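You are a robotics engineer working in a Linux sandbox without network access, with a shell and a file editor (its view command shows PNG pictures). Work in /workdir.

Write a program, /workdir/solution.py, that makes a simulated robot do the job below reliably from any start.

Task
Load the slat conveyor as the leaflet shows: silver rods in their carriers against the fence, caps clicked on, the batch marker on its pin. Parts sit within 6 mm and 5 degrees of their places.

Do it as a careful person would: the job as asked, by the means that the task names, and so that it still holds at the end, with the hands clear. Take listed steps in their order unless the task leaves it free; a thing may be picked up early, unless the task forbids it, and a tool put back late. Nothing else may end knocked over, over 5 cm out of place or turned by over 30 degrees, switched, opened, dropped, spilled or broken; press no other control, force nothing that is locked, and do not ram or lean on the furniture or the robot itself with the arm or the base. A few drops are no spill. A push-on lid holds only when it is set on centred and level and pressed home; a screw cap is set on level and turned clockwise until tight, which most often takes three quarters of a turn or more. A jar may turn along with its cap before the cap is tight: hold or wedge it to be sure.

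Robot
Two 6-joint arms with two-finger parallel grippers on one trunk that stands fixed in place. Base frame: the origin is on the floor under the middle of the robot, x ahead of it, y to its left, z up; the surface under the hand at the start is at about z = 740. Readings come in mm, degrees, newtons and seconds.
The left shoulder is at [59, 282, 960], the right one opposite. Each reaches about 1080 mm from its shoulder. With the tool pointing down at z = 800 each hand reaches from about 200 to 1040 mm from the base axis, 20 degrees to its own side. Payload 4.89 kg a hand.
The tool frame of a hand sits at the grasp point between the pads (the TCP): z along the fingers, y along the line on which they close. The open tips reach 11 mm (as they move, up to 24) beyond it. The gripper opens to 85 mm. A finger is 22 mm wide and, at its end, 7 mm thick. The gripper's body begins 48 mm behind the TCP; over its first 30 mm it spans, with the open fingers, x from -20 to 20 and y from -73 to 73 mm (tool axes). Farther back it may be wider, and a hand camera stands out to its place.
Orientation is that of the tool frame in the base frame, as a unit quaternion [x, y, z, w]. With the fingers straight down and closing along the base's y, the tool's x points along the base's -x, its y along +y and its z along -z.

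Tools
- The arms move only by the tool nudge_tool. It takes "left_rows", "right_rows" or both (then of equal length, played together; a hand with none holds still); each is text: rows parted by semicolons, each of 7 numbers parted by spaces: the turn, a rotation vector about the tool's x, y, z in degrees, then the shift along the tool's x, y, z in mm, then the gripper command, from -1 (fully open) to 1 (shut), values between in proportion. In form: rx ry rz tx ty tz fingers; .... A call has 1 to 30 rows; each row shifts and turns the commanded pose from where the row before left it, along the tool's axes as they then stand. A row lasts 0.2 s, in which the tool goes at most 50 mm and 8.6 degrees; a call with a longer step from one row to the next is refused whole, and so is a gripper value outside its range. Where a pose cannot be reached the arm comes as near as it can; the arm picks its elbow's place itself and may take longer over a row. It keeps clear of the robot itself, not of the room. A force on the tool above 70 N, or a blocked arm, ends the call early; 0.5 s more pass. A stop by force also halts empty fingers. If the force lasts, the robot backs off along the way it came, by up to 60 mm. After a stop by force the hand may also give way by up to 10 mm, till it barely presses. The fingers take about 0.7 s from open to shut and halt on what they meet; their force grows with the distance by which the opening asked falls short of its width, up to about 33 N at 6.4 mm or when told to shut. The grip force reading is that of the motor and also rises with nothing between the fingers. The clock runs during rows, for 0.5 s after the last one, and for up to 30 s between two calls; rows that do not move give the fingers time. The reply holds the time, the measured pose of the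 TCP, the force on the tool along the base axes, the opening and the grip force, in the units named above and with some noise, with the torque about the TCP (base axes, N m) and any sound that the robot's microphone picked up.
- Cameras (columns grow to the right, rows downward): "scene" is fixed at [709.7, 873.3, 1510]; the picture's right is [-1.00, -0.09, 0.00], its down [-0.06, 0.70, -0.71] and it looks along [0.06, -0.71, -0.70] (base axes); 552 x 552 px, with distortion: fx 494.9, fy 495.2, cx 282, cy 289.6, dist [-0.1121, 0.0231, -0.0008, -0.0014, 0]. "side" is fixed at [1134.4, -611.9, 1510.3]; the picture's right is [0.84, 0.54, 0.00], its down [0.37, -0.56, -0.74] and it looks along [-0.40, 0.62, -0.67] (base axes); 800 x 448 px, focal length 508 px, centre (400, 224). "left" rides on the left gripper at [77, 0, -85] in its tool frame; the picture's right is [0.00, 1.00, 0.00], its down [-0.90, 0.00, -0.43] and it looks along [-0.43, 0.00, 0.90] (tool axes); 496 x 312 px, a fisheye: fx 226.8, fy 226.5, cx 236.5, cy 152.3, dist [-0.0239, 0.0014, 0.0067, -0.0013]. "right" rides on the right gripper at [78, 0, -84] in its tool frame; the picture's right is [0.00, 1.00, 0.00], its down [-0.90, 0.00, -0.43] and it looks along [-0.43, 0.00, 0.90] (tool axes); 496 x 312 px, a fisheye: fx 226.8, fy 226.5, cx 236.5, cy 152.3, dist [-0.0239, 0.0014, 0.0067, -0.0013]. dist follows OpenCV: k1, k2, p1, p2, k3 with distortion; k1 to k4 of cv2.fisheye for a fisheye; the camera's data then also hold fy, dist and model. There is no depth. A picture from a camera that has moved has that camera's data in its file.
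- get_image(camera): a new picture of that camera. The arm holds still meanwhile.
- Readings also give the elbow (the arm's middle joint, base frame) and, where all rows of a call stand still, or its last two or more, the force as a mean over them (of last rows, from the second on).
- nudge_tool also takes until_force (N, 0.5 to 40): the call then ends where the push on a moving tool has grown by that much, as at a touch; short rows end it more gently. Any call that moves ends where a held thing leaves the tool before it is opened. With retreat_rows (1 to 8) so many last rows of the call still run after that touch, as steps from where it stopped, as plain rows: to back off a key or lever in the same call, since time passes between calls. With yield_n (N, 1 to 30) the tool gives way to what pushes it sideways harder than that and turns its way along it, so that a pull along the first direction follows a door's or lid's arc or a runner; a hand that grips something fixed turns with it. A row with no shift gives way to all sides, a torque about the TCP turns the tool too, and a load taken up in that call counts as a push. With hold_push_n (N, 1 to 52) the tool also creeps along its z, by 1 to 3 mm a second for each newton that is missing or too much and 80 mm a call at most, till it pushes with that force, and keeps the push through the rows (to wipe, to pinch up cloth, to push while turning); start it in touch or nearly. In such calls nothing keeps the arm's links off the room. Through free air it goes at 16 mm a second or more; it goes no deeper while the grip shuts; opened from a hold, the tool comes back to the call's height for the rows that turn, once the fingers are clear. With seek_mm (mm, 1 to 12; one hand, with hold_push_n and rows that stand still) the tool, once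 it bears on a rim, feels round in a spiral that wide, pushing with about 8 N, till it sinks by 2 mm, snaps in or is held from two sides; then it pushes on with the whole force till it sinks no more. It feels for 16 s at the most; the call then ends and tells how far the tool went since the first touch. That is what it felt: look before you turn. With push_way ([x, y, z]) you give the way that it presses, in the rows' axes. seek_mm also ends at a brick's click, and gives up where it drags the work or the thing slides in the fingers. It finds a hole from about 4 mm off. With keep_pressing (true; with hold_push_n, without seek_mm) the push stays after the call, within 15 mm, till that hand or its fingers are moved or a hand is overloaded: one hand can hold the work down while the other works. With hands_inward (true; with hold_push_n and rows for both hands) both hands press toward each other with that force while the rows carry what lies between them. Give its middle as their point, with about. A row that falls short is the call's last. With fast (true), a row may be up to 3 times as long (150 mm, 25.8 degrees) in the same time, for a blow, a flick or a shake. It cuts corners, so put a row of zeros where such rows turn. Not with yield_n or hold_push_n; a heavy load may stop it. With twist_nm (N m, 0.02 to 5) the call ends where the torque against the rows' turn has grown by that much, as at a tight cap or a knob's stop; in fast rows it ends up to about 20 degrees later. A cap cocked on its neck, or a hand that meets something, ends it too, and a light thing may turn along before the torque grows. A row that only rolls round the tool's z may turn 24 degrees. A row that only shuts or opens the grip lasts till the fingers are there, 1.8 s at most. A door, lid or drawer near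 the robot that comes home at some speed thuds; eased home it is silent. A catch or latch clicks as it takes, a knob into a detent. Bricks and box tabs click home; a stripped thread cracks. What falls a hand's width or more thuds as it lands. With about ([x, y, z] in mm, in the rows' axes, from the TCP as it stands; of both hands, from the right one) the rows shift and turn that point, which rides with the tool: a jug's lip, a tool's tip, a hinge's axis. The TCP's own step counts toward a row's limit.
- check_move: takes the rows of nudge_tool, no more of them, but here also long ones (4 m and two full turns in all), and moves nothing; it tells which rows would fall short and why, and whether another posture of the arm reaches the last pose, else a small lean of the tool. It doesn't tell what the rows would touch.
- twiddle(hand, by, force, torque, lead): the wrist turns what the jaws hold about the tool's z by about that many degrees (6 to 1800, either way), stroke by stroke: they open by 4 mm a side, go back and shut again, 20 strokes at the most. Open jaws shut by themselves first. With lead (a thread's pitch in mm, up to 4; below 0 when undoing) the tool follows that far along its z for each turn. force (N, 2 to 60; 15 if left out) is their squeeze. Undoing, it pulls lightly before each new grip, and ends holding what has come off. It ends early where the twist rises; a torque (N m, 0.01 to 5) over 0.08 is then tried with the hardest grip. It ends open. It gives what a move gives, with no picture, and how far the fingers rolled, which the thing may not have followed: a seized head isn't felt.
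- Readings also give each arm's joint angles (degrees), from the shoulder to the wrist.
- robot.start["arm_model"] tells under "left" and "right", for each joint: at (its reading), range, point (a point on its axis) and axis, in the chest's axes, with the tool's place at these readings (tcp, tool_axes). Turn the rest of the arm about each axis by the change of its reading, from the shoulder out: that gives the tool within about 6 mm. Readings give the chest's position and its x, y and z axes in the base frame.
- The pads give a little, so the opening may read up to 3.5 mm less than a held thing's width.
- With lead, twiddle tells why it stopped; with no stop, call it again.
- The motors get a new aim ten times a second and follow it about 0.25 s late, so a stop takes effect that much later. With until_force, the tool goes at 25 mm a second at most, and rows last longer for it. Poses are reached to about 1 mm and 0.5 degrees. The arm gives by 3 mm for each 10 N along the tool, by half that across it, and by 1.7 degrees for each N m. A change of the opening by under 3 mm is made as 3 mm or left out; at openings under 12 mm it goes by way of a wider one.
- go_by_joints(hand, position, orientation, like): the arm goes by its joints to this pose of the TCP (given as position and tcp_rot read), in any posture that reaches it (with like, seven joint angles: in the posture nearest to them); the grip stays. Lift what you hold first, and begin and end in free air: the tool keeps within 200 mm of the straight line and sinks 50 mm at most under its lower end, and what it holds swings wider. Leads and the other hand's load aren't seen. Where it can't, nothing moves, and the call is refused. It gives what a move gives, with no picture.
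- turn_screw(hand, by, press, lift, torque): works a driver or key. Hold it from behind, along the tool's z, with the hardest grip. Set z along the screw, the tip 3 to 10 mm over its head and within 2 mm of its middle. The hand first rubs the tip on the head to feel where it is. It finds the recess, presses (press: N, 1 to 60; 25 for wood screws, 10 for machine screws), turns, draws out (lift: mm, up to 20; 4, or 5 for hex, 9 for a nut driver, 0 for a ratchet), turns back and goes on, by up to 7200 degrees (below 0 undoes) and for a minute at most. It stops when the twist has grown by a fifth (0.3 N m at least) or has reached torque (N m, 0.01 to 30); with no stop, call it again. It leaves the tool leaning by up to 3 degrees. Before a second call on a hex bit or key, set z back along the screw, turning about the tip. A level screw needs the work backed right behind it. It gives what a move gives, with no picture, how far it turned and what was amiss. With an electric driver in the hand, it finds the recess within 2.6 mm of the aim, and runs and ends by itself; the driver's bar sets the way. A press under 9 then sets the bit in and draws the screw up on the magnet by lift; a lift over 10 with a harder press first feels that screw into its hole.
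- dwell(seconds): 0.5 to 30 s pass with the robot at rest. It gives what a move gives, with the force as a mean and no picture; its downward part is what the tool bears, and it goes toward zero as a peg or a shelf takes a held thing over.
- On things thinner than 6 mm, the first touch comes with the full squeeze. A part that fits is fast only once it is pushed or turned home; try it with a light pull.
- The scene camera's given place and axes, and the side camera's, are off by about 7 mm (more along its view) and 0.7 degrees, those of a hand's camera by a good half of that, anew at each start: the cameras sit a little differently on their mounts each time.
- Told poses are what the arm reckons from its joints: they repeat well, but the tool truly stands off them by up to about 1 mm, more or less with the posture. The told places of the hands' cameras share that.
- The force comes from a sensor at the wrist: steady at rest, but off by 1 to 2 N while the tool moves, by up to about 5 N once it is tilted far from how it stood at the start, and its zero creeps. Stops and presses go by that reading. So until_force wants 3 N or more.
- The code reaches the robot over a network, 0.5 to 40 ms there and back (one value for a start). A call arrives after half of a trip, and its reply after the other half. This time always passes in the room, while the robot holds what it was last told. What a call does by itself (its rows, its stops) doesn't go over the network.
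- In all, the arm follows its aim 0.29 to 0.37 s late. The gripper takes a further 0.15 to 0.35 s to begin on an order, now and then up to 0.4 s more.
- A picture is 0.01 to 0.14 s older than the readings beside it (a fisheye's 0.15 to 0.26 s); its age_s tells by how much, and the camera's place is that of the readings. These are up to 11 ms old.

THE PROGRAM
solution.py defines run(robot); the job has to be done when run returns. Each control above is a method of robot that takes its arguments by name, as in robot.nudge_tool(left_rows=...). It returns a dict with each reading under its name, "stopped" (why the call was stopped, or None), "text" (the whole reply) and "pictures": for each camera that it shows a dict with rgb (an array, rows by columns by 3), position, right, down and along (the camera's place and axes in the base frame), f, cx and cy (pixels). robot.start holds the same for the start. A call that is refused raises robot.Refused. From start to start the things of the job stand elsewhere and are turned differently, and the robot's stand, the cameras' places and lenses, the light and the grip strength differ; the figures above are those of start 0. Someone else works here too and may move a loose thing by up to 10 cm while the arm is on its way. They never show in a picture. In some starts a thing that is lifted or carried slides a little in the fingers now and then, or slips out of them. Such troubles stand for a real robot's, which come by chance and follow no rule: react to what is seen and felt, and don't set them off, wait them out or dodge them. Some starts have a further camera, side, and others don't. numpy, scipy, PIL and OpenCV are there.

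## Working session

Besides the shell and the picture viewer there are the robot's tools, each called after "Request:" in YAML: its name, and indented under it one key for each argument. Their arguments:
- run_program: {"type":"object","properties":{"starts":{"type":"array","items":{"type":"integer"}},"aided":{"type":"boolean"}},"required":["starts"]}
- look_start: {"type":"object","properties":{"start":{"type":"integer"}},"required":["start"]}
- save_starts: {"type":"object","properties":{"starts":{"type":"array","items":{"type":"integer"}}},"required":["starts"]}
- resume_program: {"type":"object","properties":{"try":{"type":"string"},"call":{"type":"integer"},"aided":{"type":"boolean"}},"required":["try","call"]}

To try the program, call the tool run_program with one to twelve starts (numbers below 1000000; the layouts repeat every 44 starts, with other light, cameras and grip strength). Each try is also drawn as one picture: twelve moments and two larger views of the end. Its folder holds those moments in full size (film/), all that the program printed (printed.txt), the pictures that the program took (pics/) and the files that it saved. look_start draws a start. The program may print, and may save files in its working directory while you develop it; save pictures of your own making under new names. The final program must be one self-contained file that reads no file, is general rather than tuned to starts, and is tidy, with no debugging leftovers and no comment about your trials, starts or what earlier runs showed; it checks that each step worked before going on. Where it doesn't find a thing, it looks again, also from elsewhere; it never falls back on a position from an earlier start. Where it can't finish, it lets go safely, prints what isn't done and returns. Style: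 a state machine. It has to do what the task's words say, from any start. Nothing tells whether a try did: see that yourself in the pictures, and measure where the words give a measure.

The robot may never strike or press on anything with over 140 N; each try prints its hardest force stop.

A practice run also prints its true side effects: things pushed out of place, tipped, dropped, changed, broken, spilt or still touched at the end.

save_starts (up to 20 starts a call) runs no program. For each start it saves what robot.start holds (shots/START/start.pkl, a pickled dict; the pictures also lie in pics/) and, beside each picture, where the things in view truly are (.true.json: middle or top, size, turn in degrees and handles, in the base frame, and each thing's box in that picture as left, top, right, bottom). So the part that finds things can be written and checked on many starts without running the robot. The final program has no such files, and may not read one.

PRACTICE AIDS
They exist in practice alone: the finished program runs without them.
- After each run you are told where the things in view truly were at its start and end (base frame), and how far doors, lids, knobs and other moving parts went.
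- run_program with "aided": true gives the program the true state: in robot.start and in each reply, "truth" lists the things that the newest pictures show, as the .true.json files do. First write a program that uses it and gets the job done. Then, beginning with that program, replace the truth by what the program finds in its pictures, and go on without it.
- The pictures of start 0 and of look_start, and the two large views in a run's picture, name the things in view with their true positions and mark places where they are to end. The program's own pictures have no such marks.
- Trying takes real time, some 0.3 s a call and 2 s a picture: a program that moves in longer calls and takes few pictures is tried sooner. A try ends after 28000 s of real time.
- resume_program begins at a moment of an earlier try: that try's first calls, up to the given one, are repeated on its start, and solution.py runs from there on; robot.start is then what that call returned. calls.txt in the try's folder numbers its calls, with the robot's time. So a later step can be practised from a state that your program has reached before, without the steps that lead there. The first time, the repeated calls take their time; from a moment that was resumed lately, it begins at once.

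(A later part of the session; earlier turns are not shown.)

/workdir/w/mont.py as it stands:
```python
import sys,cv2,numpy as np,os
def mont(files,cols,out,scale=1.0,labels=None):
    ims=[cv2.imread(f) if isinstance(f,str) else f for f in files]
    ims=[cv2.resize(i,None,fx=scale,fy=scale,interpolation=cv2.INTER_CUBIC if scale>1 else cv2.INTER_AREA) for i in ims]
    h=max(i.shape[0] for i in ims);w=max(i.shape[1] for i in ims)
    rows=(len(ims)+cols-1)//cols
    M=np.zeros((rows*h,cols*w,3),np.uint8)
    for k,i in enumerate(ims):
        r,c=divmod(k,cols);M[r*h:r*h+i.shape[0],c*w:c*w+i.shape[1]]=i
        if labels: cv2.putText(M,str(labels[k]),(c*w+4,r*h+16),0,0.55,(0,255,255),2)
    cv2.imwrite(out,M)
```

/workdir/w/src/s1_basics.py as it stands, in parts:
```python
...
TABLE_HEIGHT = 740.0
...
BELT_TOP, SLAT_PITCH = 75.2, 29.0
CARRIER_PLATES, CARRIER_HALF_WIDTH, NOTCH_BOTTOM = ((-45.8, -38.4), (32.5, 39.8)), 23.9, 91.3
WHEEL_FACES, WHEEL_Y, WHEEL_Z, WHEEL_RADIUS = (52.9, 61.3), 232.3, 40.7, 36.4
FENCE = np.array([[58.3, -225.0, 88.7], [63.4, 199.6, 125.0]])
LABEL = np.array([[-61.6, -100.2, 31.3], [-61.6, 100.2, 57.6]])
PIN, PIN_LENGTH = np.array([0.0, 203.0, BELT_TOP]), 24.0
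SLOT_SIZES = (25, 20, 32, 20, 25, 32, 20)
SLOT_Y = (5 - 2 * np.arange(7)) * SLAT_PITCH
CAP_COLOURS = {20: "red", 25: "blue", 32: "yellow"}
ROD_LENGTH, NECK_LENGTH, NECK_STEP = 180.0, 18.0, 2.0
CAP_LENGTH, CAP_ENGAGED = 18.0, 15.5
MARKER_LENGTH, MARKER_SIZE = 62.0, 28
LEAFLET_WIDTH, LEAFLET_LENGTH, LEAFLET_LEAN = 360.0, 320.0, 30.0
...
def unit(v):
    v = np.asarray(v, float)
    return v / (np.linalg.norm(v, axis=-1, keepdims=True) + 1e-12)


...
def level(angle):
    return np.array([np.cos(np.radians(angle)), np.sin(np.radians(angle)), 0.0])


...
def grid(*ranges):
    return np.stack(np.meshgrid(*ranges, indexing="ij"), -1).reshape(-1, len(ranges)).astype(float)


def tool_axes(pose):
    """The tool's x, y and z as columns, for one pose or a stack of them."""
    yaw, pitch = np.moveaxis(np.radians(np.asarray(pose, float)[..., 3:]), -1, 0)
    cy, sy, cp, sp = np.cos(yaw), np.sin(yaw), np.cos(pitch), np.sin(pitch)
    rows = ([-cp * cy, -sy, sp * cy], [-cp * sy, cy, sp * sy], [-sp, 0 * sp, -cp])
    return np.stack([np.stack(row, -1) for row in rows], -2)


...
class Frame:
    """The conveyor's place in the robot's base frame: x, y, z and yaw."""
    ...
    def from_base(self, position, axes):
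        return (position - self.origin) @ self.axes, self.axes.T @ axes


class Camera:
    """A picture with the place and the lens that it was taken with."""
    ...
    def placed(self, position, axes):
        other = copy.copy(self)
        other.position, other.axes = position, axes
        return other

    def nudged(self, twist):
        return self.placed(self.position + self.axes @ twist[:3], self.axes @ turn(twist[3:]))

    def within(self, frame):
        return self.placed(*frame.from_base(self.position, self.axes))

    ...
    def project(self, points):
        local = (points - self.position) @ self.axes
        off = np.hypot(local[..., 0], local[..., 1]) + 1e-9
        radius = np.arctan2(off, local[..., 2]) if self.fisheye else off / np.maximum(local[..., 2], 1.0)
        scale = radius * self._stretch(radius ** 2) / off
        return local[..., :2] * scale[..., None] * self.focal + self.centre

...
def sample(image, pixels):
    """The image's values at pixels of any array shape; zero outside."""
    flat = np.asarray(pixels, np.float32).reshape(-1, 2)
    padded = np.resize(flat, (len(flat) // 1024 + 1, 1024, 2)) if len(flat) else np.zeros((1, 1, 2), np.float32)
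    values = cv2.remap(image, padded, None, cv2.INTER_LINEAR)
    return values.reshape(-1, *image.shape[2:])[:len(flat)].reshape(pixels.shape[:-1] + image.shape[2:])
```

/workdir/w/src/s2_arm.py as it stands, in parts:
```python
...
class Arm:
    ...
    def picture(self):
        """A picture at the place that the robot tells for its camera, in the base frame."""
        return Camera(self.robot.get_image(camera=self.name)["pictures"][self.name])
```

```bash
cd /workdir/w/src && cat > s3_solids.py <<'E'


# ---------------------------------------------------------------- solids

@dataclass(eq=False)
class Part:
    """A rod, a cap or the marker. Its axis points the way it is pushed home."""
    kind: str
    size: int
    centre: np.ndarray
    axis: np.ndarray
    doubt: float = 0.0

    @property
    def name(self):
        return {"rod": f"{self.size} mm rod", "cap": f"{CAP_COLOURS.get(self.size)} cap", "marker": "marker"}[self.kind]

    @property
    def colour(self):
        return {"rod": "silver", "cap": CAP_COLOURS.get(self.size), "marker": "green"}[self.kind]

    @property
    def radius(self):
        return self.size / 2 + (self.kind == "cap")

    @property
    def half(self):
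        return {"rod": ROD_LENGTH, "cap": CAP_LENGTH, "marker": MARKER_LENGTH}[self.kind] / 2

    @property
    def profile(self):
        """The outline as (station along the axis, radius), from the back to the front."""
        h, r = self.half, self.radius
        middle = {"rod": [(-h, r - NECK_STEP), (NECK_LENGTH - h, r - NECK_STEP), (NECK_LENGTH - h, r)],
                  "cap": [(-h, r)], "marker": [(-h, 6.0), (22.0 - h, r)]}[self.kind]
        return np.array([(-h, 0.0), *middle, (h, r), (h, 0.0)])

    def radial(self, angles):
        first = unit(np.cross(self.axis, Z if abs(self.axis[2]) < 0.9 else X))
        return np.cos(angles)[..., None] * first + np.sin(angles)[..., None] * np.cross(self.axis, first)

    def skin(self):
        """Points spread over the surface."""
        stations = np.linspace(-self.half, self.half, int(self.half / 5) + 2)
        ring = self.radius * self.radial(np.arange(10) * np.pi / 5)
        return (self.centre + stations[:, None, None] * self.axis + ring).reshape(-1, 3)

    def distance(self, points):
        offset = points - self.centre
        along = offset @ self.axis
        aside = np.sqrt(np.maximum((offset ** 2).sum(-1) - along ** 2, 0.0))
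        return extrusion(aside - self.radius, np.abs(along) - self.half)

    def carried(self, position, axes):
        """The part, given in a tool's axes, as it stands when the tool stands so."""
        return replace(self, centre=position + axes @ self.centre, axis=axes @ self.axis)

    def relative(self, position, axes):
        return replace(self, centre=(self.centre - position) @ axes, axis=self.axis @ axes)


def homes():
    """Where every part belongs."""
    rods = [Part("rod", size, np.array([FENCE[0, 0] - ROD_LENGTH / 2, y, NOTCH_BOTTOM + size / 2]), X)
            for size, y in zip(SLOT_SIZES, SLOT_Y)]
    caps = [Part("cap", rod.size, rod.centre - X * (rod.half + CAP_LENGTH / 2 - CAP_ENGAGED), X) for rod in rods]
    return rods + [Part("marker", MARKER_SIZE, PIN + Z * MARKER_LENGTH / 2, -Z)] + caps


def extrusion(*gaps):
    """Signed distance to the common part of slabs or sections that cross at right angles."""
    return np.sqrt(sum(np.maximum(gap, 0.0) ** 2 for gap in gaps)) + np.minimum(np.maximum.reduce(gaps), 0.0)


def block(points, low, high):
    return extrusion(*(np.maximum(low[i] - points[..., i], points[..., i] - high[i]) for i in range(3)))


BELT, CHASSIS, CARRIER, WHEEL, RAIL, OTHER, NOTHING = range(7)


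def conveyor_distances(points):
    """Signed distances to the belt, chassis, carriers, wheels, fence and the small fittings."""
    x, y, z = np.moveaxis(points, -1, 0)
    past_wheel = np.abs(y) - WHEEL_Y
    belt = extrusion(np.abs(x) - 51.0, np.hypot(np.maximum(past_wheel, 0.0), z - WHEEL_Z) - (BELT_TOP - WHEEL_Z))
    chassis = block(points, (-60.0, -WHEEL_Y + 20, 12.0), (60.0, WHEEL_Y - 20, 66.0))
    slot = np.clip(np.rint((SLOT_Y[0] - y) / (2 * SLAT_PITCH)), 0, len(SLOT_Y) - 1).astype(int)
    aside, notch = y - SLOT_Y[slot], np.array(SLOT_SIZES)[slot] / 2 + 1.0
    plates = np.minimum(*(np.maximum(low - x, x - high) for low, high in CARRIER_PLATES))
    above = z - NOTCH_BOTTOM - notch
    section = np.maximum(extrusion(np.abs(aside) - CARRIER_HALF_WIDTH, np.maximum(above - 4.0, 70.0 - z)),
                         notch - np.hypot(aside, np.minimum(above, 0.0)))
    round_wheel = np.hypot(past_wheel, z - WHEEL_Z)
    wheels = extrusion(np.maximum(WHEEL_FACES[0] - np.abs(x), np.abs(x) - WHEEL_FACES[1]), round_wheel - WHEEL_RADIUS)
    fittings = np.minimum.reduce([
        extrusion(np.abs(x) - 69.0, round_wheel - 7.0),
        extrusion(np.abs(x) - 83.0, np.abs(np.abs(y) - 165.0) - 15.0, z - 7.0),
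        extrusion(np.hypot(x - PIN[0], y - PIN[1]) - 5.0, np.abs(z - BELT_TOP) - PIN_LENGTH),
        block(points, (62.0, -272.0, 0.0), (118.0, -118.0, 75.0))])
    return np.stack([belt, chassis, extrusion(plates, section), wheels, block(points, *FENCE), fittings])


def material_seen(eye, targets, parts):
    """What the lines of sight through the targets meet first, and how far before the target."""
    ray = unit(targets - eye)
    span = np.linalg.norm(targets - eye, axis=1)
    depth = np.maximum(span - 220.0, 0.0)
    material = np.full(len(targets), NOTHING)
    going = np.arange(len(targets))
    for _ in range(70):
        points = eye + depth[going, None] * ray[going]
        gaps = conveyor_distances(points)
        gaps[OTHER] = np.minimum.reduce([gaps[OTHER]] + [part.distance(points) for part in parts])
        gap = gaps.min(0)
        material[going[gap < 0.15]] = gaps.argmin(0)[gap < 0.15]
        depth[going] += np.maximum(gap, 0.5) * (gap >= 0.15)
        going = going[(gap >= 0.15) & (depth[going] < span[going] + 90.0)]
    return material, span - depth


def hand_blocks(opening):
    """The hand as boxes (low, high) in the tool's axes, the fingers first."""
    w, tip = opening / 2, finger_tip(opening)
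    finger = [((-11, w, tip - 37.5), (11, w + 7.5, tip)),
              ((-11, w + 2, tip - 40), (11, w + 13, tip - 15)),
              ((-14, w + 2, tip - 58), (14, w + 26, tip - 38)),
              ((-19, 0.6 * w, -55), (19, w + 32, tip - 50)),
              ((-20, 20, -85), (20, max(66, w + 31), -55))]
    mirrored = [((low[0], -high[1], low[2]), (high[0], -low[1], high[2])) for low, high in finger]
    body = [((-22, -42, -85), (22, 42, -48)), ((-38, -38, -200), (38, 38, -85)), ((-54, -14, -122), (-30, 14, -82)),
            ((38, -14, -125), (66, 14, -100)), ((60, -22, -117), (98, 22, -80))]
    return np.array(finger + mirrored + body, float)


def finger_tip(opening):
    """How far the finger tips reach beyond the TCP."""
    return 57.15 * np.cos(np.arcsin(opening / 114.3 - 0.1)) - 32.4


def hand_skin(opening):
    """Points spread over the hand, closest together at the finger tips."""
    points = []
    for low, high in hand_blocks(opening):
        step = 7.5 if high[2] > -10 else 16.0
        cloud = grid(*(np.linspace(a, b, int(np.ceil((b - a) / step)) + 1) for a, b in zip(low, high)))
        points.append(cloud[((cloud == low) | (cloud == high)).any(1)])
    return np.vstack(points)


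@dataclass
class World:
    """Everything that the hand must keep clear of."""
    leaflet: np.ndarray
    parts: list = field(default_factory=list)

    def without(self, part):
        return World(self.leaflet, [other for other in self.parts if other is not part])

    def distance(self, points):
        """Distance to the nearest thing other than the table; the leaflet counts with a margin."""
        offset = points - np.r_[self.leaflet[:2], 0.0]
        back, along = offset @ level(self.leaflet[2]), offset @ level(self.leaflet[2] + 90)
        lean = np.radians(LEAFLET_LEAN)
        leaflet = extrusion(points[..., 2] * np.sin(lean) - back * np.cos(lean), np.abs(along) - LEAFLET_WIDTH / 2,
                            points[..., 2] - LEAFLET_LENGTH * np.cos(lean)) - 15.0
        low, high = points.reshape(-1, 3).min(0) - 130.0, points.reshape(-1, 3).max(0) + 130.0
        near = [part for part in self.parts if (part.centre > low).all() and (part.centre < high).all()]
        return np.minimum.reduce([leaflet, *conveyor_distances(points), *(part.distance(points) for part in near)])

    def clearance(self, poses, skin):
        """The least gap between the scene and a skin that rides with the tool through the poses."""
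        poses = np.atleast_2d(poses)
        points = (poses[:, None, :3] + skin @ np.swapaxes(tool_axes(poses), 1, 2)).reshape(-1, 3)
        points = points[points[:, 2] < 320.0]
        return float(self.distance(points).min()) if len(points) else 100.0
E
cat > s4_conveyor.py <<'E'


# ---------------------------------------------------------------- seeing the conveyor

CHANNELS = {"light": (1 / 3, 1 / 3, 1 / 3), "dark": (-1 / 3, -1 / 3, -1 / 3), "orange": (1, -1, 0),
            "red": (1, -0.7, -0.3), "yellow": (0.5, 0.5, -1), "blue": (-0.8, -0.2, 1), "green": (-0.7, 1, -0.3)}
HUES = {"orange": (6, 17), "yellow": (20, 36), "green": (58, 82), "blue": (98, 122), "red": (168, 186)}


def channel(camera, name):
    """The picture as one number a pixel, high where it has the named look."""
    if name not in camera.channels:
        camera.channels[name] = camera.rgb.astype(np.float32) @ np.array(CHANNELS[name], np.float32)
    return camera.channels[name]


def colour_mask(camera, name):
    hue, saturation, value = cv2.split(cv2.cvtColor(camera.rgb, cv2.COLOR_RGB2HSV))
    low, high = HUES[name]
    return (((hue.astype(int) - low) % 180 <= high - low) & (saturation > 95) & (value > 45)).astype(np.float32)


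def hide_hand(camera, position, axes, opening, margin):
    """Marks the pixels that show the hand itself, or lie outside the lens, as of no use."""
    usable = np.zeros(camera.rgb.shape[:2], np.uint8)
    cv2.circle(usable, tuple(np.rint(camera.centre).astype(int)), int(1.04 * camera.focal[0]), 1, -1)
    for low, high in hand_blocks(opening)[:11]:
        corners = grid(*np.stack([low - margin, (low + high) / 2, high + margin], 1))
        pixels = camera.project(position + corners @ axes.T)
        cv2.fillConvexPoly(usable, cv2.convexHull(np.rint(pixels).astype(np.int32)), 0)
    usable[:2], usable[-2:], usable[:, :2], usable[:, -2:] = 0, 0, 0, 0
    camera.usable = usable.astype(np.float32)


def best_place(cameras, patterns, ranges, steps):
    """The place (x, y, yaw) on a grid at which weighted points best match their masks."""
    def pick(places):
        cos, sin = np.cos(np.radians(places[:, 2:])), np.sin(np.radians(places[:, 2:]))
        total = np.zeros(len(places))
        for points, weights, masks in patterns:
            spots = np.stack([places[:, :1] + cos * points[:, 0] - sin * points[:, 1],
                              places[:, 1:2] + sin * points[:, 0] + cos * points[:, 1],
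                              0 * cos + points[:, 2]], -1)
            total += sum(sample(mask, camera.project(spots)) @ weights for camera, mask in zip(cameras, masks))
        return places[total.argmax()], total.max()

    rough = pick(grid(*(np.arange(low, high, step) for (low, high), step in zip(ranges, steps))))[0]
    return pick(rough + grid(*(np.linspace(-step, step, 13) for step in steps)))


def find_conveyor(cameras):
    """A first guess of the conveyor's frame from its orange wheels and yellow fence, or None."""
    angle = np.radians(np.arange(-90, 91, 45))
    wheels = np.array([(58 * i, WHEEL_Y * j + 30 * np.sin(a), WHEEL_Z + 33 * np.cos(a))
                       for i in (-1, 1) for j in (-1, 1) for a in angle])
    fence = np.linspace((60, FENCE[0, 1] + 5, 112), (60, FENCE[1, 1] - 5, 112), 12)
    patterns = [(points + Z * TABLE_HEIGHT, np.full(len(points), 1 / len(points)),
                 [cv2.GaussianBlur(colour_mask(camera, name), (0, 0), 2.5) for camera in cameras])
                for points, name in ((wheels, "orange"), (fence, "yellow"))]
    place, score = best_place(cameras, patterns, ((650, 1200), (-320, 320), (-30, 31)), (15, 20, 3))
    return Frame([place[0], place[1], TABLE_HEIGHT, place[2]]) if score > 0.6 else None


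def find_leaflet(cameras):
    """The middle of the leaflet's foot, and the heading in which it leans."""
    slope = np.array([np.sin(np.radians(LEAFLET_LEAN)), 0.0, np.cos(np.radians(LEAFLET_LEAN))])
    half, points, weights = LEAFLET_WIDTH / 2, [], []
    for inset, weight in ((8.0, 1.0), (-10.0, -1.0)):
        rim = [(side * (half - inset), up) for side in (-1, 1) for up in np.linspace(15, 200, 6)]
        rim += [(across, inset) for across in np.linspace(15 - half, half - 15, 10)]
        points += [Y * across + slope * up for across, up in rim]
        weights += [weight] * len(rim)
    masks = []
    for camera in cameras:
        paper = camera.rgb.min(2).astype(np.float32)
        paper = np.clip(paper / np.percentile(paper, 96) * 4 - 2.6, 0, 1) * camera.usable
        masks.append(cv2.GaussianBlur(paper, (0, 0), 2.0))
    patterns = [(np.array(points), np.array(weights), masks)]
    return best_place(cameras, patterns, ((90, 330), (-260, 261), (-40, 41)), (12, 16, 5))[0]


def conveyor_edges():
    """Points on the conveyor's sharp edges, their tangents and what each one outlines."""
    points, tangents, kinds = [], [], []

    def line(kind, first, last, count):
        first, last = np.array(first, float), np.array(last, float)
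        points.extend(first + (np.arange(count)[:, None] + 0.5) / count * (last - first))
        tangents.extend([unit(last - first)] * count)
        kinds.extend([kind] * count)

    def arc(kind, centre, radius, degrees):
        for angle in np.radians(degrees):
            points.append(np.array(centre) + radius * np.array([0.0, np.sin(angle), np.cos(angle)]))
            tangents.append(np.array([0.0, np.cos(angle), -np.sin(angle)]))
            kinds.append(kind)

    for y in np.arange(-7, 8) * SLAT_PITCH + SLAT_PITCH / 2 * SLAT_SHIFT:
        line(BELT, (-30, y, BELT_TOP), (28, y, BELT_TOP), 5)
    for (size, y), x in itertools.product(zip(SLOT_SIZES, SLOT_Y), np.ravel(CARRIER_PLATES)):
        line(CARRIER, (x, y - 20, BELT_TOP), (x, y + 20, BELT_TOP), 4)
        for side in (y - CARRIER_HALF_WIDTH, y + CARRIER_HALF_WIDTH):
            line(CARRIER, (x, side, BELT_TOP + 3), (x, side, BELT_TOP + 26), 3)
        arc(CARRIER, (x, y, NOTCH_BOTTOM + size / 2 + 1), size / 2 + 1, np.linspace(110, 250, 7))
    for x, i, j in itertools.product(WHEEL_FACES, (-1, 1), (-1, 1)):
        arc(WHEEL, (i * x, j * WHEEL_Y, WHEEL_Z), WHEEL_RADIUS, np.arange(0, 360, 10))
    (x0, y0, z0), (x1, y1, z1) = FENCE
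    for x, z in itertools.product((x0, x1), (z0, z1)):
        line(RAIL, (x, y0, z), (x, y1, z), 36)
    for x, y in itertools.product((x0, x1), (y0, y1)):
        line(RAIL, (x, y, z0), (x, y, z1), 6)
    (x, y0, z0), (_, y1, z1) = LABEL
    for first, last, count in (((x, y0, z0), (x, y1, z0), 20), ((x, y0, z1), (x, y1, z1), 20),
                               ((x, y0, z0), (x, y0, z1), 4), ((x, y1, z0), (x, y1, z1), 4)):
        line(CHASSIS, first, last, count)
    return np.array(points), np.array(tangents), np.array(kinds)


SLAT_SHIFT = 0
EDGES = conveyor_edges()
EDGE_CHANNELS = {BELT: "light", CHASSIS: "light", CARRIER: "dark", WHEEL: "orange", RAIL: "yellow"}


def visible_edges(camera, parts):
    """The edge points that this camera can see: place, tangent, way to the inside, and kind."""
    keep = sample(camera.usable, camera.project(EDGES[0])) > 0.99
    points, tangents, kinds = (values[keep] for values in EDGES)
    sight = unit(points - camera.position)
    across = unit(np.cross(tangents, sight))
    material, early = material_seen(camera.position, np.vstack([points + 1.6 * across, points - 1.6 * across]), parts)
    material, early = material.reshape(2, -1), early.reshape(2, -1)
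    own = (material == kinds) & (np.abs(early) < 9.0)
    outline = (own[0] != own[1]) & (material[0] != material[1]) & (early.max(0) < 9.0)
    inward = across * np.where(own[0], 1.0, -1.0)[:, None]
    label = kinds == CHASSIS
    inward[label] = across[label] * np.sign(((LABEL.mean(0) - points[label]) * across[label]).sum(1))[:, None]
    keep = np.where(label | (kinds == BELT), own.all(0), outline) & ~(label & (sight[:, 0] < 0.35))
    return points[keep], tangents[keep], inward[keep], kinds[keep]


def edge_normals(camera, points, tangents, inward):
    pixels = camera.project(points)
    run = unit(camera.project(points + tangents) - pixels)
    normals = np.stack([-run[:, 1], run[:, 0]], 1)
    return pixels, normals * np.sign(((camera.project(points + inward) - pixels) * normals).sum(1))[:, None]


def locate_edges(camera, image, pixels, normals, window, line=False, least=6.0):
    """Looks along the normals for the steepest rise, or for a dark line. Returns pixels and which were found."""
    steps = np.arange(-window - 3, window + 3.01, 0.25)
    track = pixels[:, None] + steps[:, None] * normals[:, None]
    profile = sample(image, track)
    response = gaussian_filter1d(profile, 3, axis=1, order=1 + line, truncate=5.0) * (16 if line else 4)
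    response = response[:, 12:-12] * (sample(camera.usable, track[:, 12:-12]) > 0.5)
    best = response.argmax(1)
    found = (best > 0) & (best < response.shape[1] - 1) & (response.max(1) > least)
    best = np.clip(best, 1, response.shape[1] - 2)
    before, peak, after = (response[np.arange(len(best)), best + i] for i in (-1, 0, 1))
    offset = steps[12:-12][best] + 0.125 * (before - after) / np.minimum(before - 2 * peak + after, -1e-6)
    return pixels + offset[:, None] * normals, found & (before != 0) & (after != 0)


def match_edges(camera, edges, window):
    """Pairs edge points with where the picture shows them. Wide searches use the coloured edges only."""
    points, tangents, inward, kinds = edges
    pixels, normals = edge_normals(camera, points, tangents, inward)
    found = np.zeros(len(points), bool)
    for kind, name in EDGE_CHANNELS.items():
        these = kinds == kind
        if these.any() and (window <= 4 or kind in (WHEEL, RAIL)):
            pixels[these], found[these] = locate_edges(camera, channel(camera, name), pixels[these], normals[these],
                                                       window, line=kind == BELT)
    return points[found], pixels[found], normals[found]


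def misfit(camera, points, pixels, normals):
    return ((camera.project(points) - pixels) * normals).sum(1)


def soften(errors, scale):
    """Errors in units of their spread, with outliers weighing little."""
    return np.sign(errors) * np.sqrt(np.log1p((errors / scale) ** 2)) * min(scale / 0.6, 1.0)


def calibrate(frame, shots):
    """Fits the conveyor's frame and the mounts of the hand cameras to (hand index, camera) pairs."""
    count = len(shots)
    spread = np.r_[30, 30, 4, 3, np.tile([5, 5, 5, 0.5, 0.5, 0.5], 2), np.tile([0.4] * 3 + [0.05] * 3, count)]

    def unpack(values):
        values = values * spread
        place, twists = Frame(frame.place + values[:4]), values[4:].reshape(-1, 6)
        cameras = [camera.nudged(twists[hand] + twists[2 + i]).within(place) for i, (hand, camera) in enumerate(shots)]
        return place, twists[:2], cameras

    def errors(values):
        fits = [misfit(camera, *match) for camera, match in zip(unpack(values)[2], matches)]
        return np.r_[soften(np.concatenate(fits), window / 4), values]

    values = np.zeros(len(spread))
    for window in (16, 8, 4, 2.5, 1.5):
        cameras = unpack(values)[2]
        if window in (16, 4):
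            edges = [visible_edges(camera, []) for camera in cameras]
        matches = [match_edges(camera, seen, window) for camera, seen in zip(cameras, edges)]
        values = least_squares(errors, values, max_nfev=6).x
    place, mounts, cameras = unpack(values)
    close = sum((np.abs(misfit(camera, *match)) < 0.6).sum() for camera, match in zip(cameras, matches))
    return place, mounts, cameras, close / max(1, sum(len(seen[0]) for seen in edges))


def register(camera, parts):
    """Corrects a hand camera's place by the conveyor's edges in its picture."""
    spread = np.array([1.0, 1.0, 1.0, 0.1, 0.1, 0.1])
    edges, values = visible_edges(camera, parts), np.zeros(6)
    if len(edges[0]) < 30:
        return camera
    for window in (3.0, 1.5):
        match = match_edges(camera.nudged(values * spread), edges, window)
        values = least_squares(lambda v: np.r_[soften(misfit(camera.nudged(v * spread), *match), window / 4), v],
                               values, max_nfev=8).x
    return camera.nudged(values * spread)
E
cd .. && cat > ld.py <<'E'
import pickle,numpy as np,sys,glob,time,cv2,os
np.set_printoptions(precision=2,suppress=True,linewidth=200)
import types
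S=types.ModuleType('S');sys.modules['S']=S
exec(compile(''.join(open(f).read() for f in sorted(glob.glob('/workdir/w/src/s*.py'))),'/workdir/w/all.py','exec'),S.__dict__)
open('/workdir/w/all.py','w').write(''.join(open(f).read() for f in sorted(glob.glob('/workdir/w/src/s*.py'))))
from S import *
from mont import mont
def load(run):
    out=[];f=open(f'/workdir/runs/{run}/log.pkl','rb')
    while True:
        try: out.append(pickle.load(f))
        except EOFError: return out
def shots_of(L):
    out=[];last=L[0][2]
    for n,kw,r in L:
        if n=='get_image' and kw['camera'] in('left','right'):
            h=kw['camera'];out.append((h,Camera(r['pictures'][h]),np.array(last[h+'_position']),Rotation.from_quat(last[h+'_tcp_rot']).as_matrix(),last[h+'_width'],r.get('truth')))
        elif n!='note' and 'left_position' in r: last=r
    return out
def big(c,k=2): return cv2.resize(c.rgb[:,:,::-1],None,fx=k,fy=k,interpolation=cv2.INTER_CUBIC)
def dots(im,uv,col,k=2,r=1):
    for p in np.reshape(uv,(-1,2)): cv2.circle(im,tuple(int(v) for v in np.round((p+.5)*k-.5)),r,col,-1)
STARTS=[0,1,2,4,6,7,9,10,12,14,15,16]
E
cat > c1.py <<'E'
from ld import *
res={}
for i in STARTS:
    L=load(f'008_start{i}');t=time.time()
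    st=[Camera(L[0][2]['pictures'][k]) for k in('scene','left','right')]
    fr=find_conveyor(st)
    sh=shots_of(L)
    for h,c,p,R,w,_ in sh: hide_hand(c,p,R,w,6)
    t1=time.time()
    f,m,cams,q=calibrate(fr,[(int(h=='right'),c) for h,c,*_ in sh]);t2=time.time()
    lf=find_leaflet([c.within(f) for c in st[:1]]+[cams[k] for k in(2,4,8,10)])
    print(i,f.place,f.place-fr.place,m.ravel(),round(q,2),lf,'t %.1f %.1f %.1f'%(t1-t,t2-t1,time.time()-t2))
    res[i]=(f.place,m,[(c.position,c.axes) for c in cams],lf)
    if i==int(sys.argv[1]):
        ims=[]
        for c in cams[:6]:
            im=big(c);im[cv2.resize(c.usable,None,fx=2,fy=2)<.5]//=2;im[cv2.resize(c.usable,None,fx=2,fy=2)<.5,0]+=60
            e=visible_edges(c,[]);mt=match_edges(c,e,1.5);dots(im,c.project(e[0]),(0,0,255));er=misfit(c,*mt)
            dots(im,c.project(mt[0]),(255,0,255));dots(im,c.project(mt[0][np.abs(er)<.6]),(0,255,0));ims.append(im)
        mont(ims,2,'m1.png')
pickle.dump(res,open('cal.pkl','wb'))
E
python c1.py 14
```

```text
0 [908.34  50.46 739.64  -0.1 ] [ 0.84 -2.87 -0.36 -0.1 ] [-2.01  2.4  -1.26  0.05  0.02  0.15  0.65  6.23  1.47 -0.1   0.07  0.19] 0.87 [254.    52.   -14.17] t 0.3 2.4 0.3
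1 [957.91 -50.75 739.22   0.08] [ 7.91 -0.75 -0.78  0.58] [ 1.62  1.51  7.07 -0.25 -0.22  0.04  4.7  -1.01 -0.68 -0.19 -0.17  0.69] 0.88 [142.   126.67   5.83] t 0.3 2.2 0.3
2 [908.68  99.62 740.11  -0.04] [8.68 2.95 0.11 0.46] [ 0.01  3.94  6.86  0.06  0.51 -0.09  2.41  2.93 -3.76 -0.03 -0.01  0.14] 0.85 [196.   -25.33  -7.5 ] t 0.3 2.5 0.3
4 [907.97 149.57 739.52   0.01] [22.97 16.24 -0.48  0.01] [-1.68 -4.33  8.67 -0.14  0.12  0.12  0.18 -0.    2.19 -0.31  0.18 -0.05] 0.86 [212.   -17.33  11.67] t 0.3 2.2 0.2
6 [908.33   0.77 740.13   0.01] [10.83  4.1   0.13 -0.49] [-0.54  3.7  -8.53 -0.03  0.44  0.3   1.28  0.74  5.27  0.32 -0.01 -0.12] 0.84 [194.    -9.33  -5.  ] t 0.2 2.0 0.2
7 [958.7   50.89 740.59   0.02] [ 1.2  -2.44  0.59  0.52] [-2.26  1.96  0.17 -0.26 -0.1   0.02  1.21  1.35  1.    0.02  0.43  0.08] 0.86 [226.   142.67 -16.67] t 0.2 2.4 0.3
9 [1008.02    0.37  739.41    0.19] [-4.48  0.37 -0.59  0.19] [-1.14 -1.94  5.28 -0.07 -0.42 -0.31  2.98 -2.09 -4.27 -0.17 -0.28 -0.3 ] 0.88 [ 178.   -105.33   -3.33] t 0.3 2.3 0.2
10 [858.13 -49.88 739.2    0.05] [15.63  0.12 -0.8   0.55] [-1.03  2.78 -2.65 -0.04  0.29 -0.32  1.81  3.16 -5.67 -0.31  0.26  0.05] 0.89 [220.    97.33 -10.83] t 0.2 2.3 0.2
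12 [908.08  99.58 739.08   0.1 ] [13.08 -3.75 -0.92  0.1 ] [-1.92  4.59  2.94 -0.31 -0.32  0.3  -1.69  1.77 -4.54 -0.67  0.01 -0.47] 0.88 [ 196.   -150.67    5.83] t 0.2 2.1 0.2
14 [857.68 100.16 738.93  -0.03] [-14.82  -3.18  -1.07  -0.53] [ 0.48  5.59 -2.99  0.01 -0.08 -0.22 -1.21 -6.02 -3.53 -0.55  0.18 -0.45] 0.86 [198.    20.   -11.67] t 0.2 2.4 0.2
15 [908.2   -0.37 739.86   0.15] [ 0.7  -3.71 -0.14  0.65] [-2.65 -1.35  2.75  0.22 -0.38 -0.03  2.6   4.   -0.27 -0.15 -0.   -0.03] 0.89 [186.    33.33   1.67] t 0.2 3.9 0.3
16 [858.03   0.33 739.16   0.01] [-1.97  3.66 -0.84  0.01] [ 0.93  0.73 -5.13  0.17  0.35  0.3   0.47  2.02  1.48 -0.48  0.33 -0.29] 0.86 [246.  -4.   0.] t 0.2 2.3 0.3
```

View /workdir/w/m1.png

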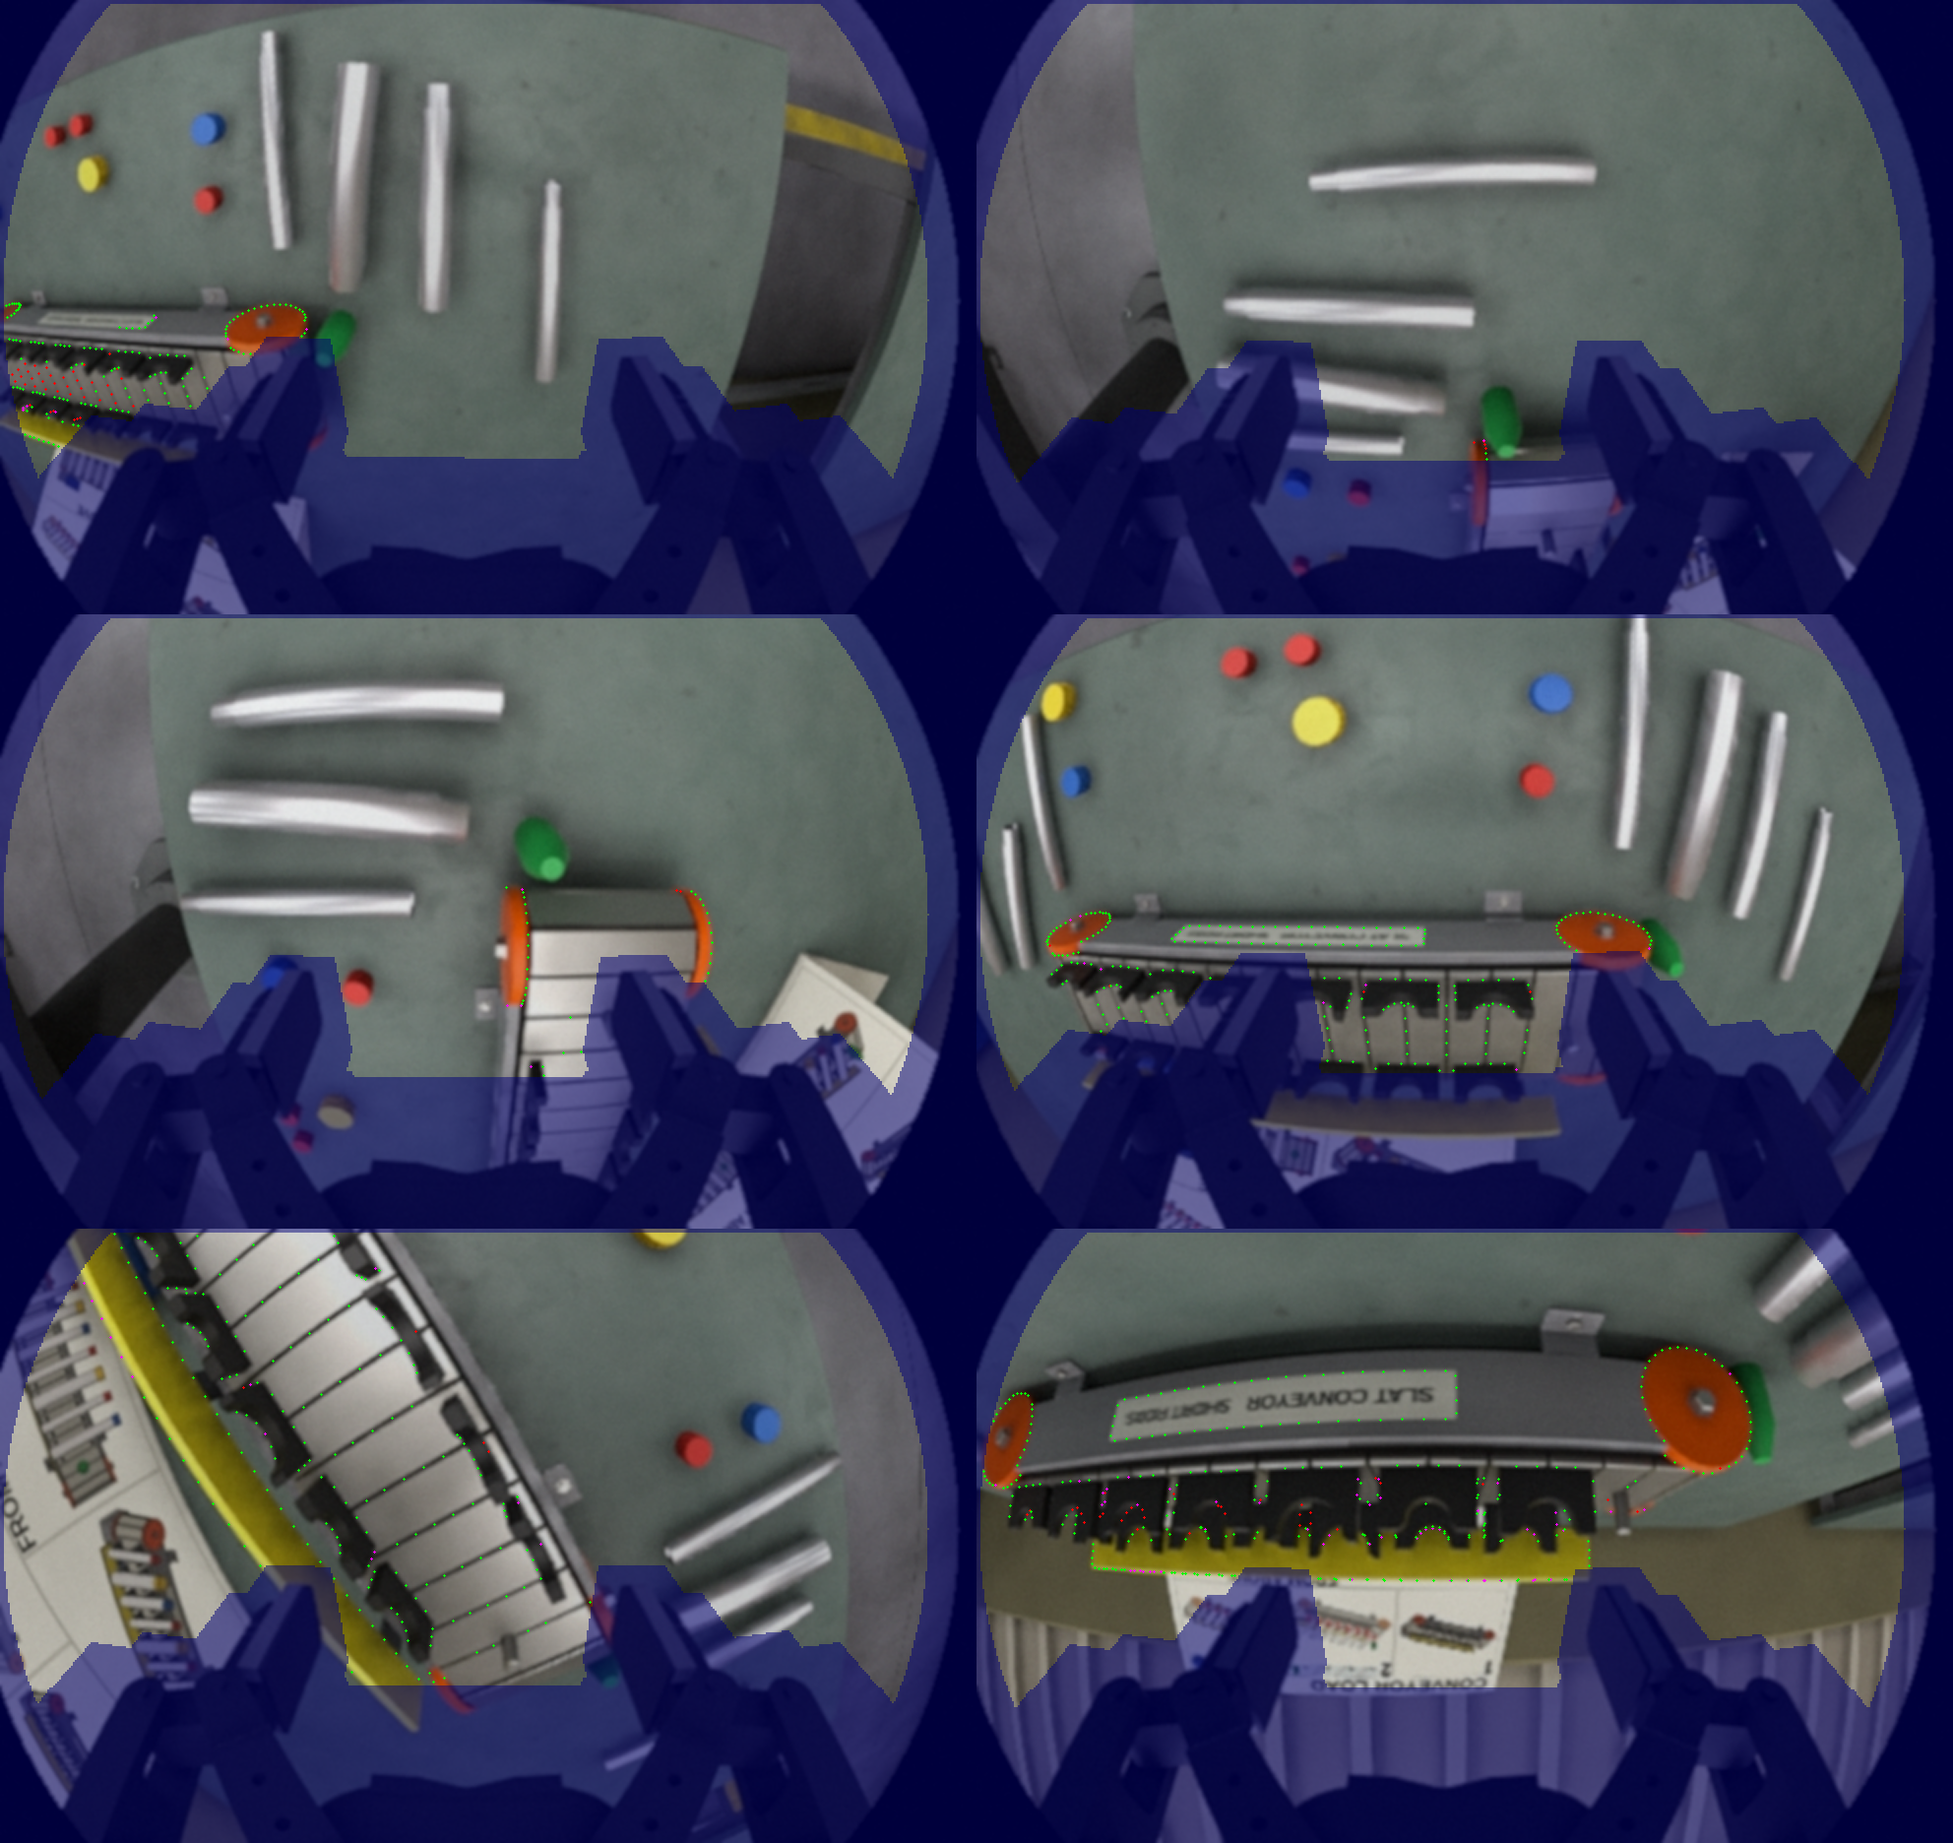

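```bash
cd /workdir/w && cat >> ld.py <<'E'
def true_part(x,f):
    n=x['name'];c=(np.array(x['centre'],float)-f.origin)@f.axes
    t=np.radians(x['tilt']);up=(level(x['yaw']-90)*np.sin(t)+Z*np.cos(t))@f.axes
    if 'silver' in n: return Part('rod',int(x['size'][0]),c,-up)
    if 'cap' in n: return Part('cap',int(x['size'][0])-2,c,-up)
    if 'marker' in n: return Part('marker',28,c,-up)
def survey(i):
    L=load(f'008_start{i}');place,m,ps,lf=pickle.load(open('/workdir/w/cal.pkl','rb'))[i];f=Frame(place)
    cams=[];T={}
    for (h,c,p,R,w,tr),(cp,ca) in zip(shots_of(L),ps):
        c=c.placed(cp,ca);hide_hand(c,*f.from_base(p,R),w,3);cams.append(c)
        for x in tr: T[x['name'],tuple(x['centre'])]=x
    return f,cams,[p for p in (true_part(x,f) for x in T.values()) if p],lf
E
python - <<'E'
import re
p='/workdir/w/src/s4_conveyor.py';s=open(p).read()
s=s.replace("for low, high in hand_blocks(opening)[:11]:","for low, high in np.r_[hand_blocks(opening)[:10], [[(-20, -42, -85), (18, 42, -64)]]]:")
s=s.replace(" + SLAT_PITCH / 2 * SLAT_SHIFT","").replace("SLAT_SHIFT = 0\n","")
open(p,'w').write(s)
E
cat > r1.py <<'E'
from ld import *
ims=[];lab=[]
for i in (0,4,7,12,14):
    f,cams,T,lf=survey(i)
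    for p in T:
        if p.kind!='rod':continue
        sc=[(sample(c.usable,c.project(p.skin())).min()>.5)*1e4/np.linalg.norm(c.position-p.centre) for c in cams]
        for k in np.argsort(sc)[::-1][:2]:
            c=cams[k];b=unit(np.cross(p.axis,p.centre-c.position))
            P=p.centre+np.arange(-105,105,.5)[None,:,None]*p.axis+np.arange(-24,24,.5)[:,None,None]*b
            im=np.ascontiguousarray(sample(c.rgb,c.project(P))[:,:,::-1])
            for s in(-90,-72,90):
                for sg in(-1,1): cv2.circle(im,(int((s+105)*2),int((24+sg*p.radius)*2)),1,(0,0,255),-1)
            ims.append(im);lab.append('%d/%d'%(i,k))
mont(ims[:68],4,'m1.png',1.1,lab)
E
python r1.py
```

```text
(no output)
```

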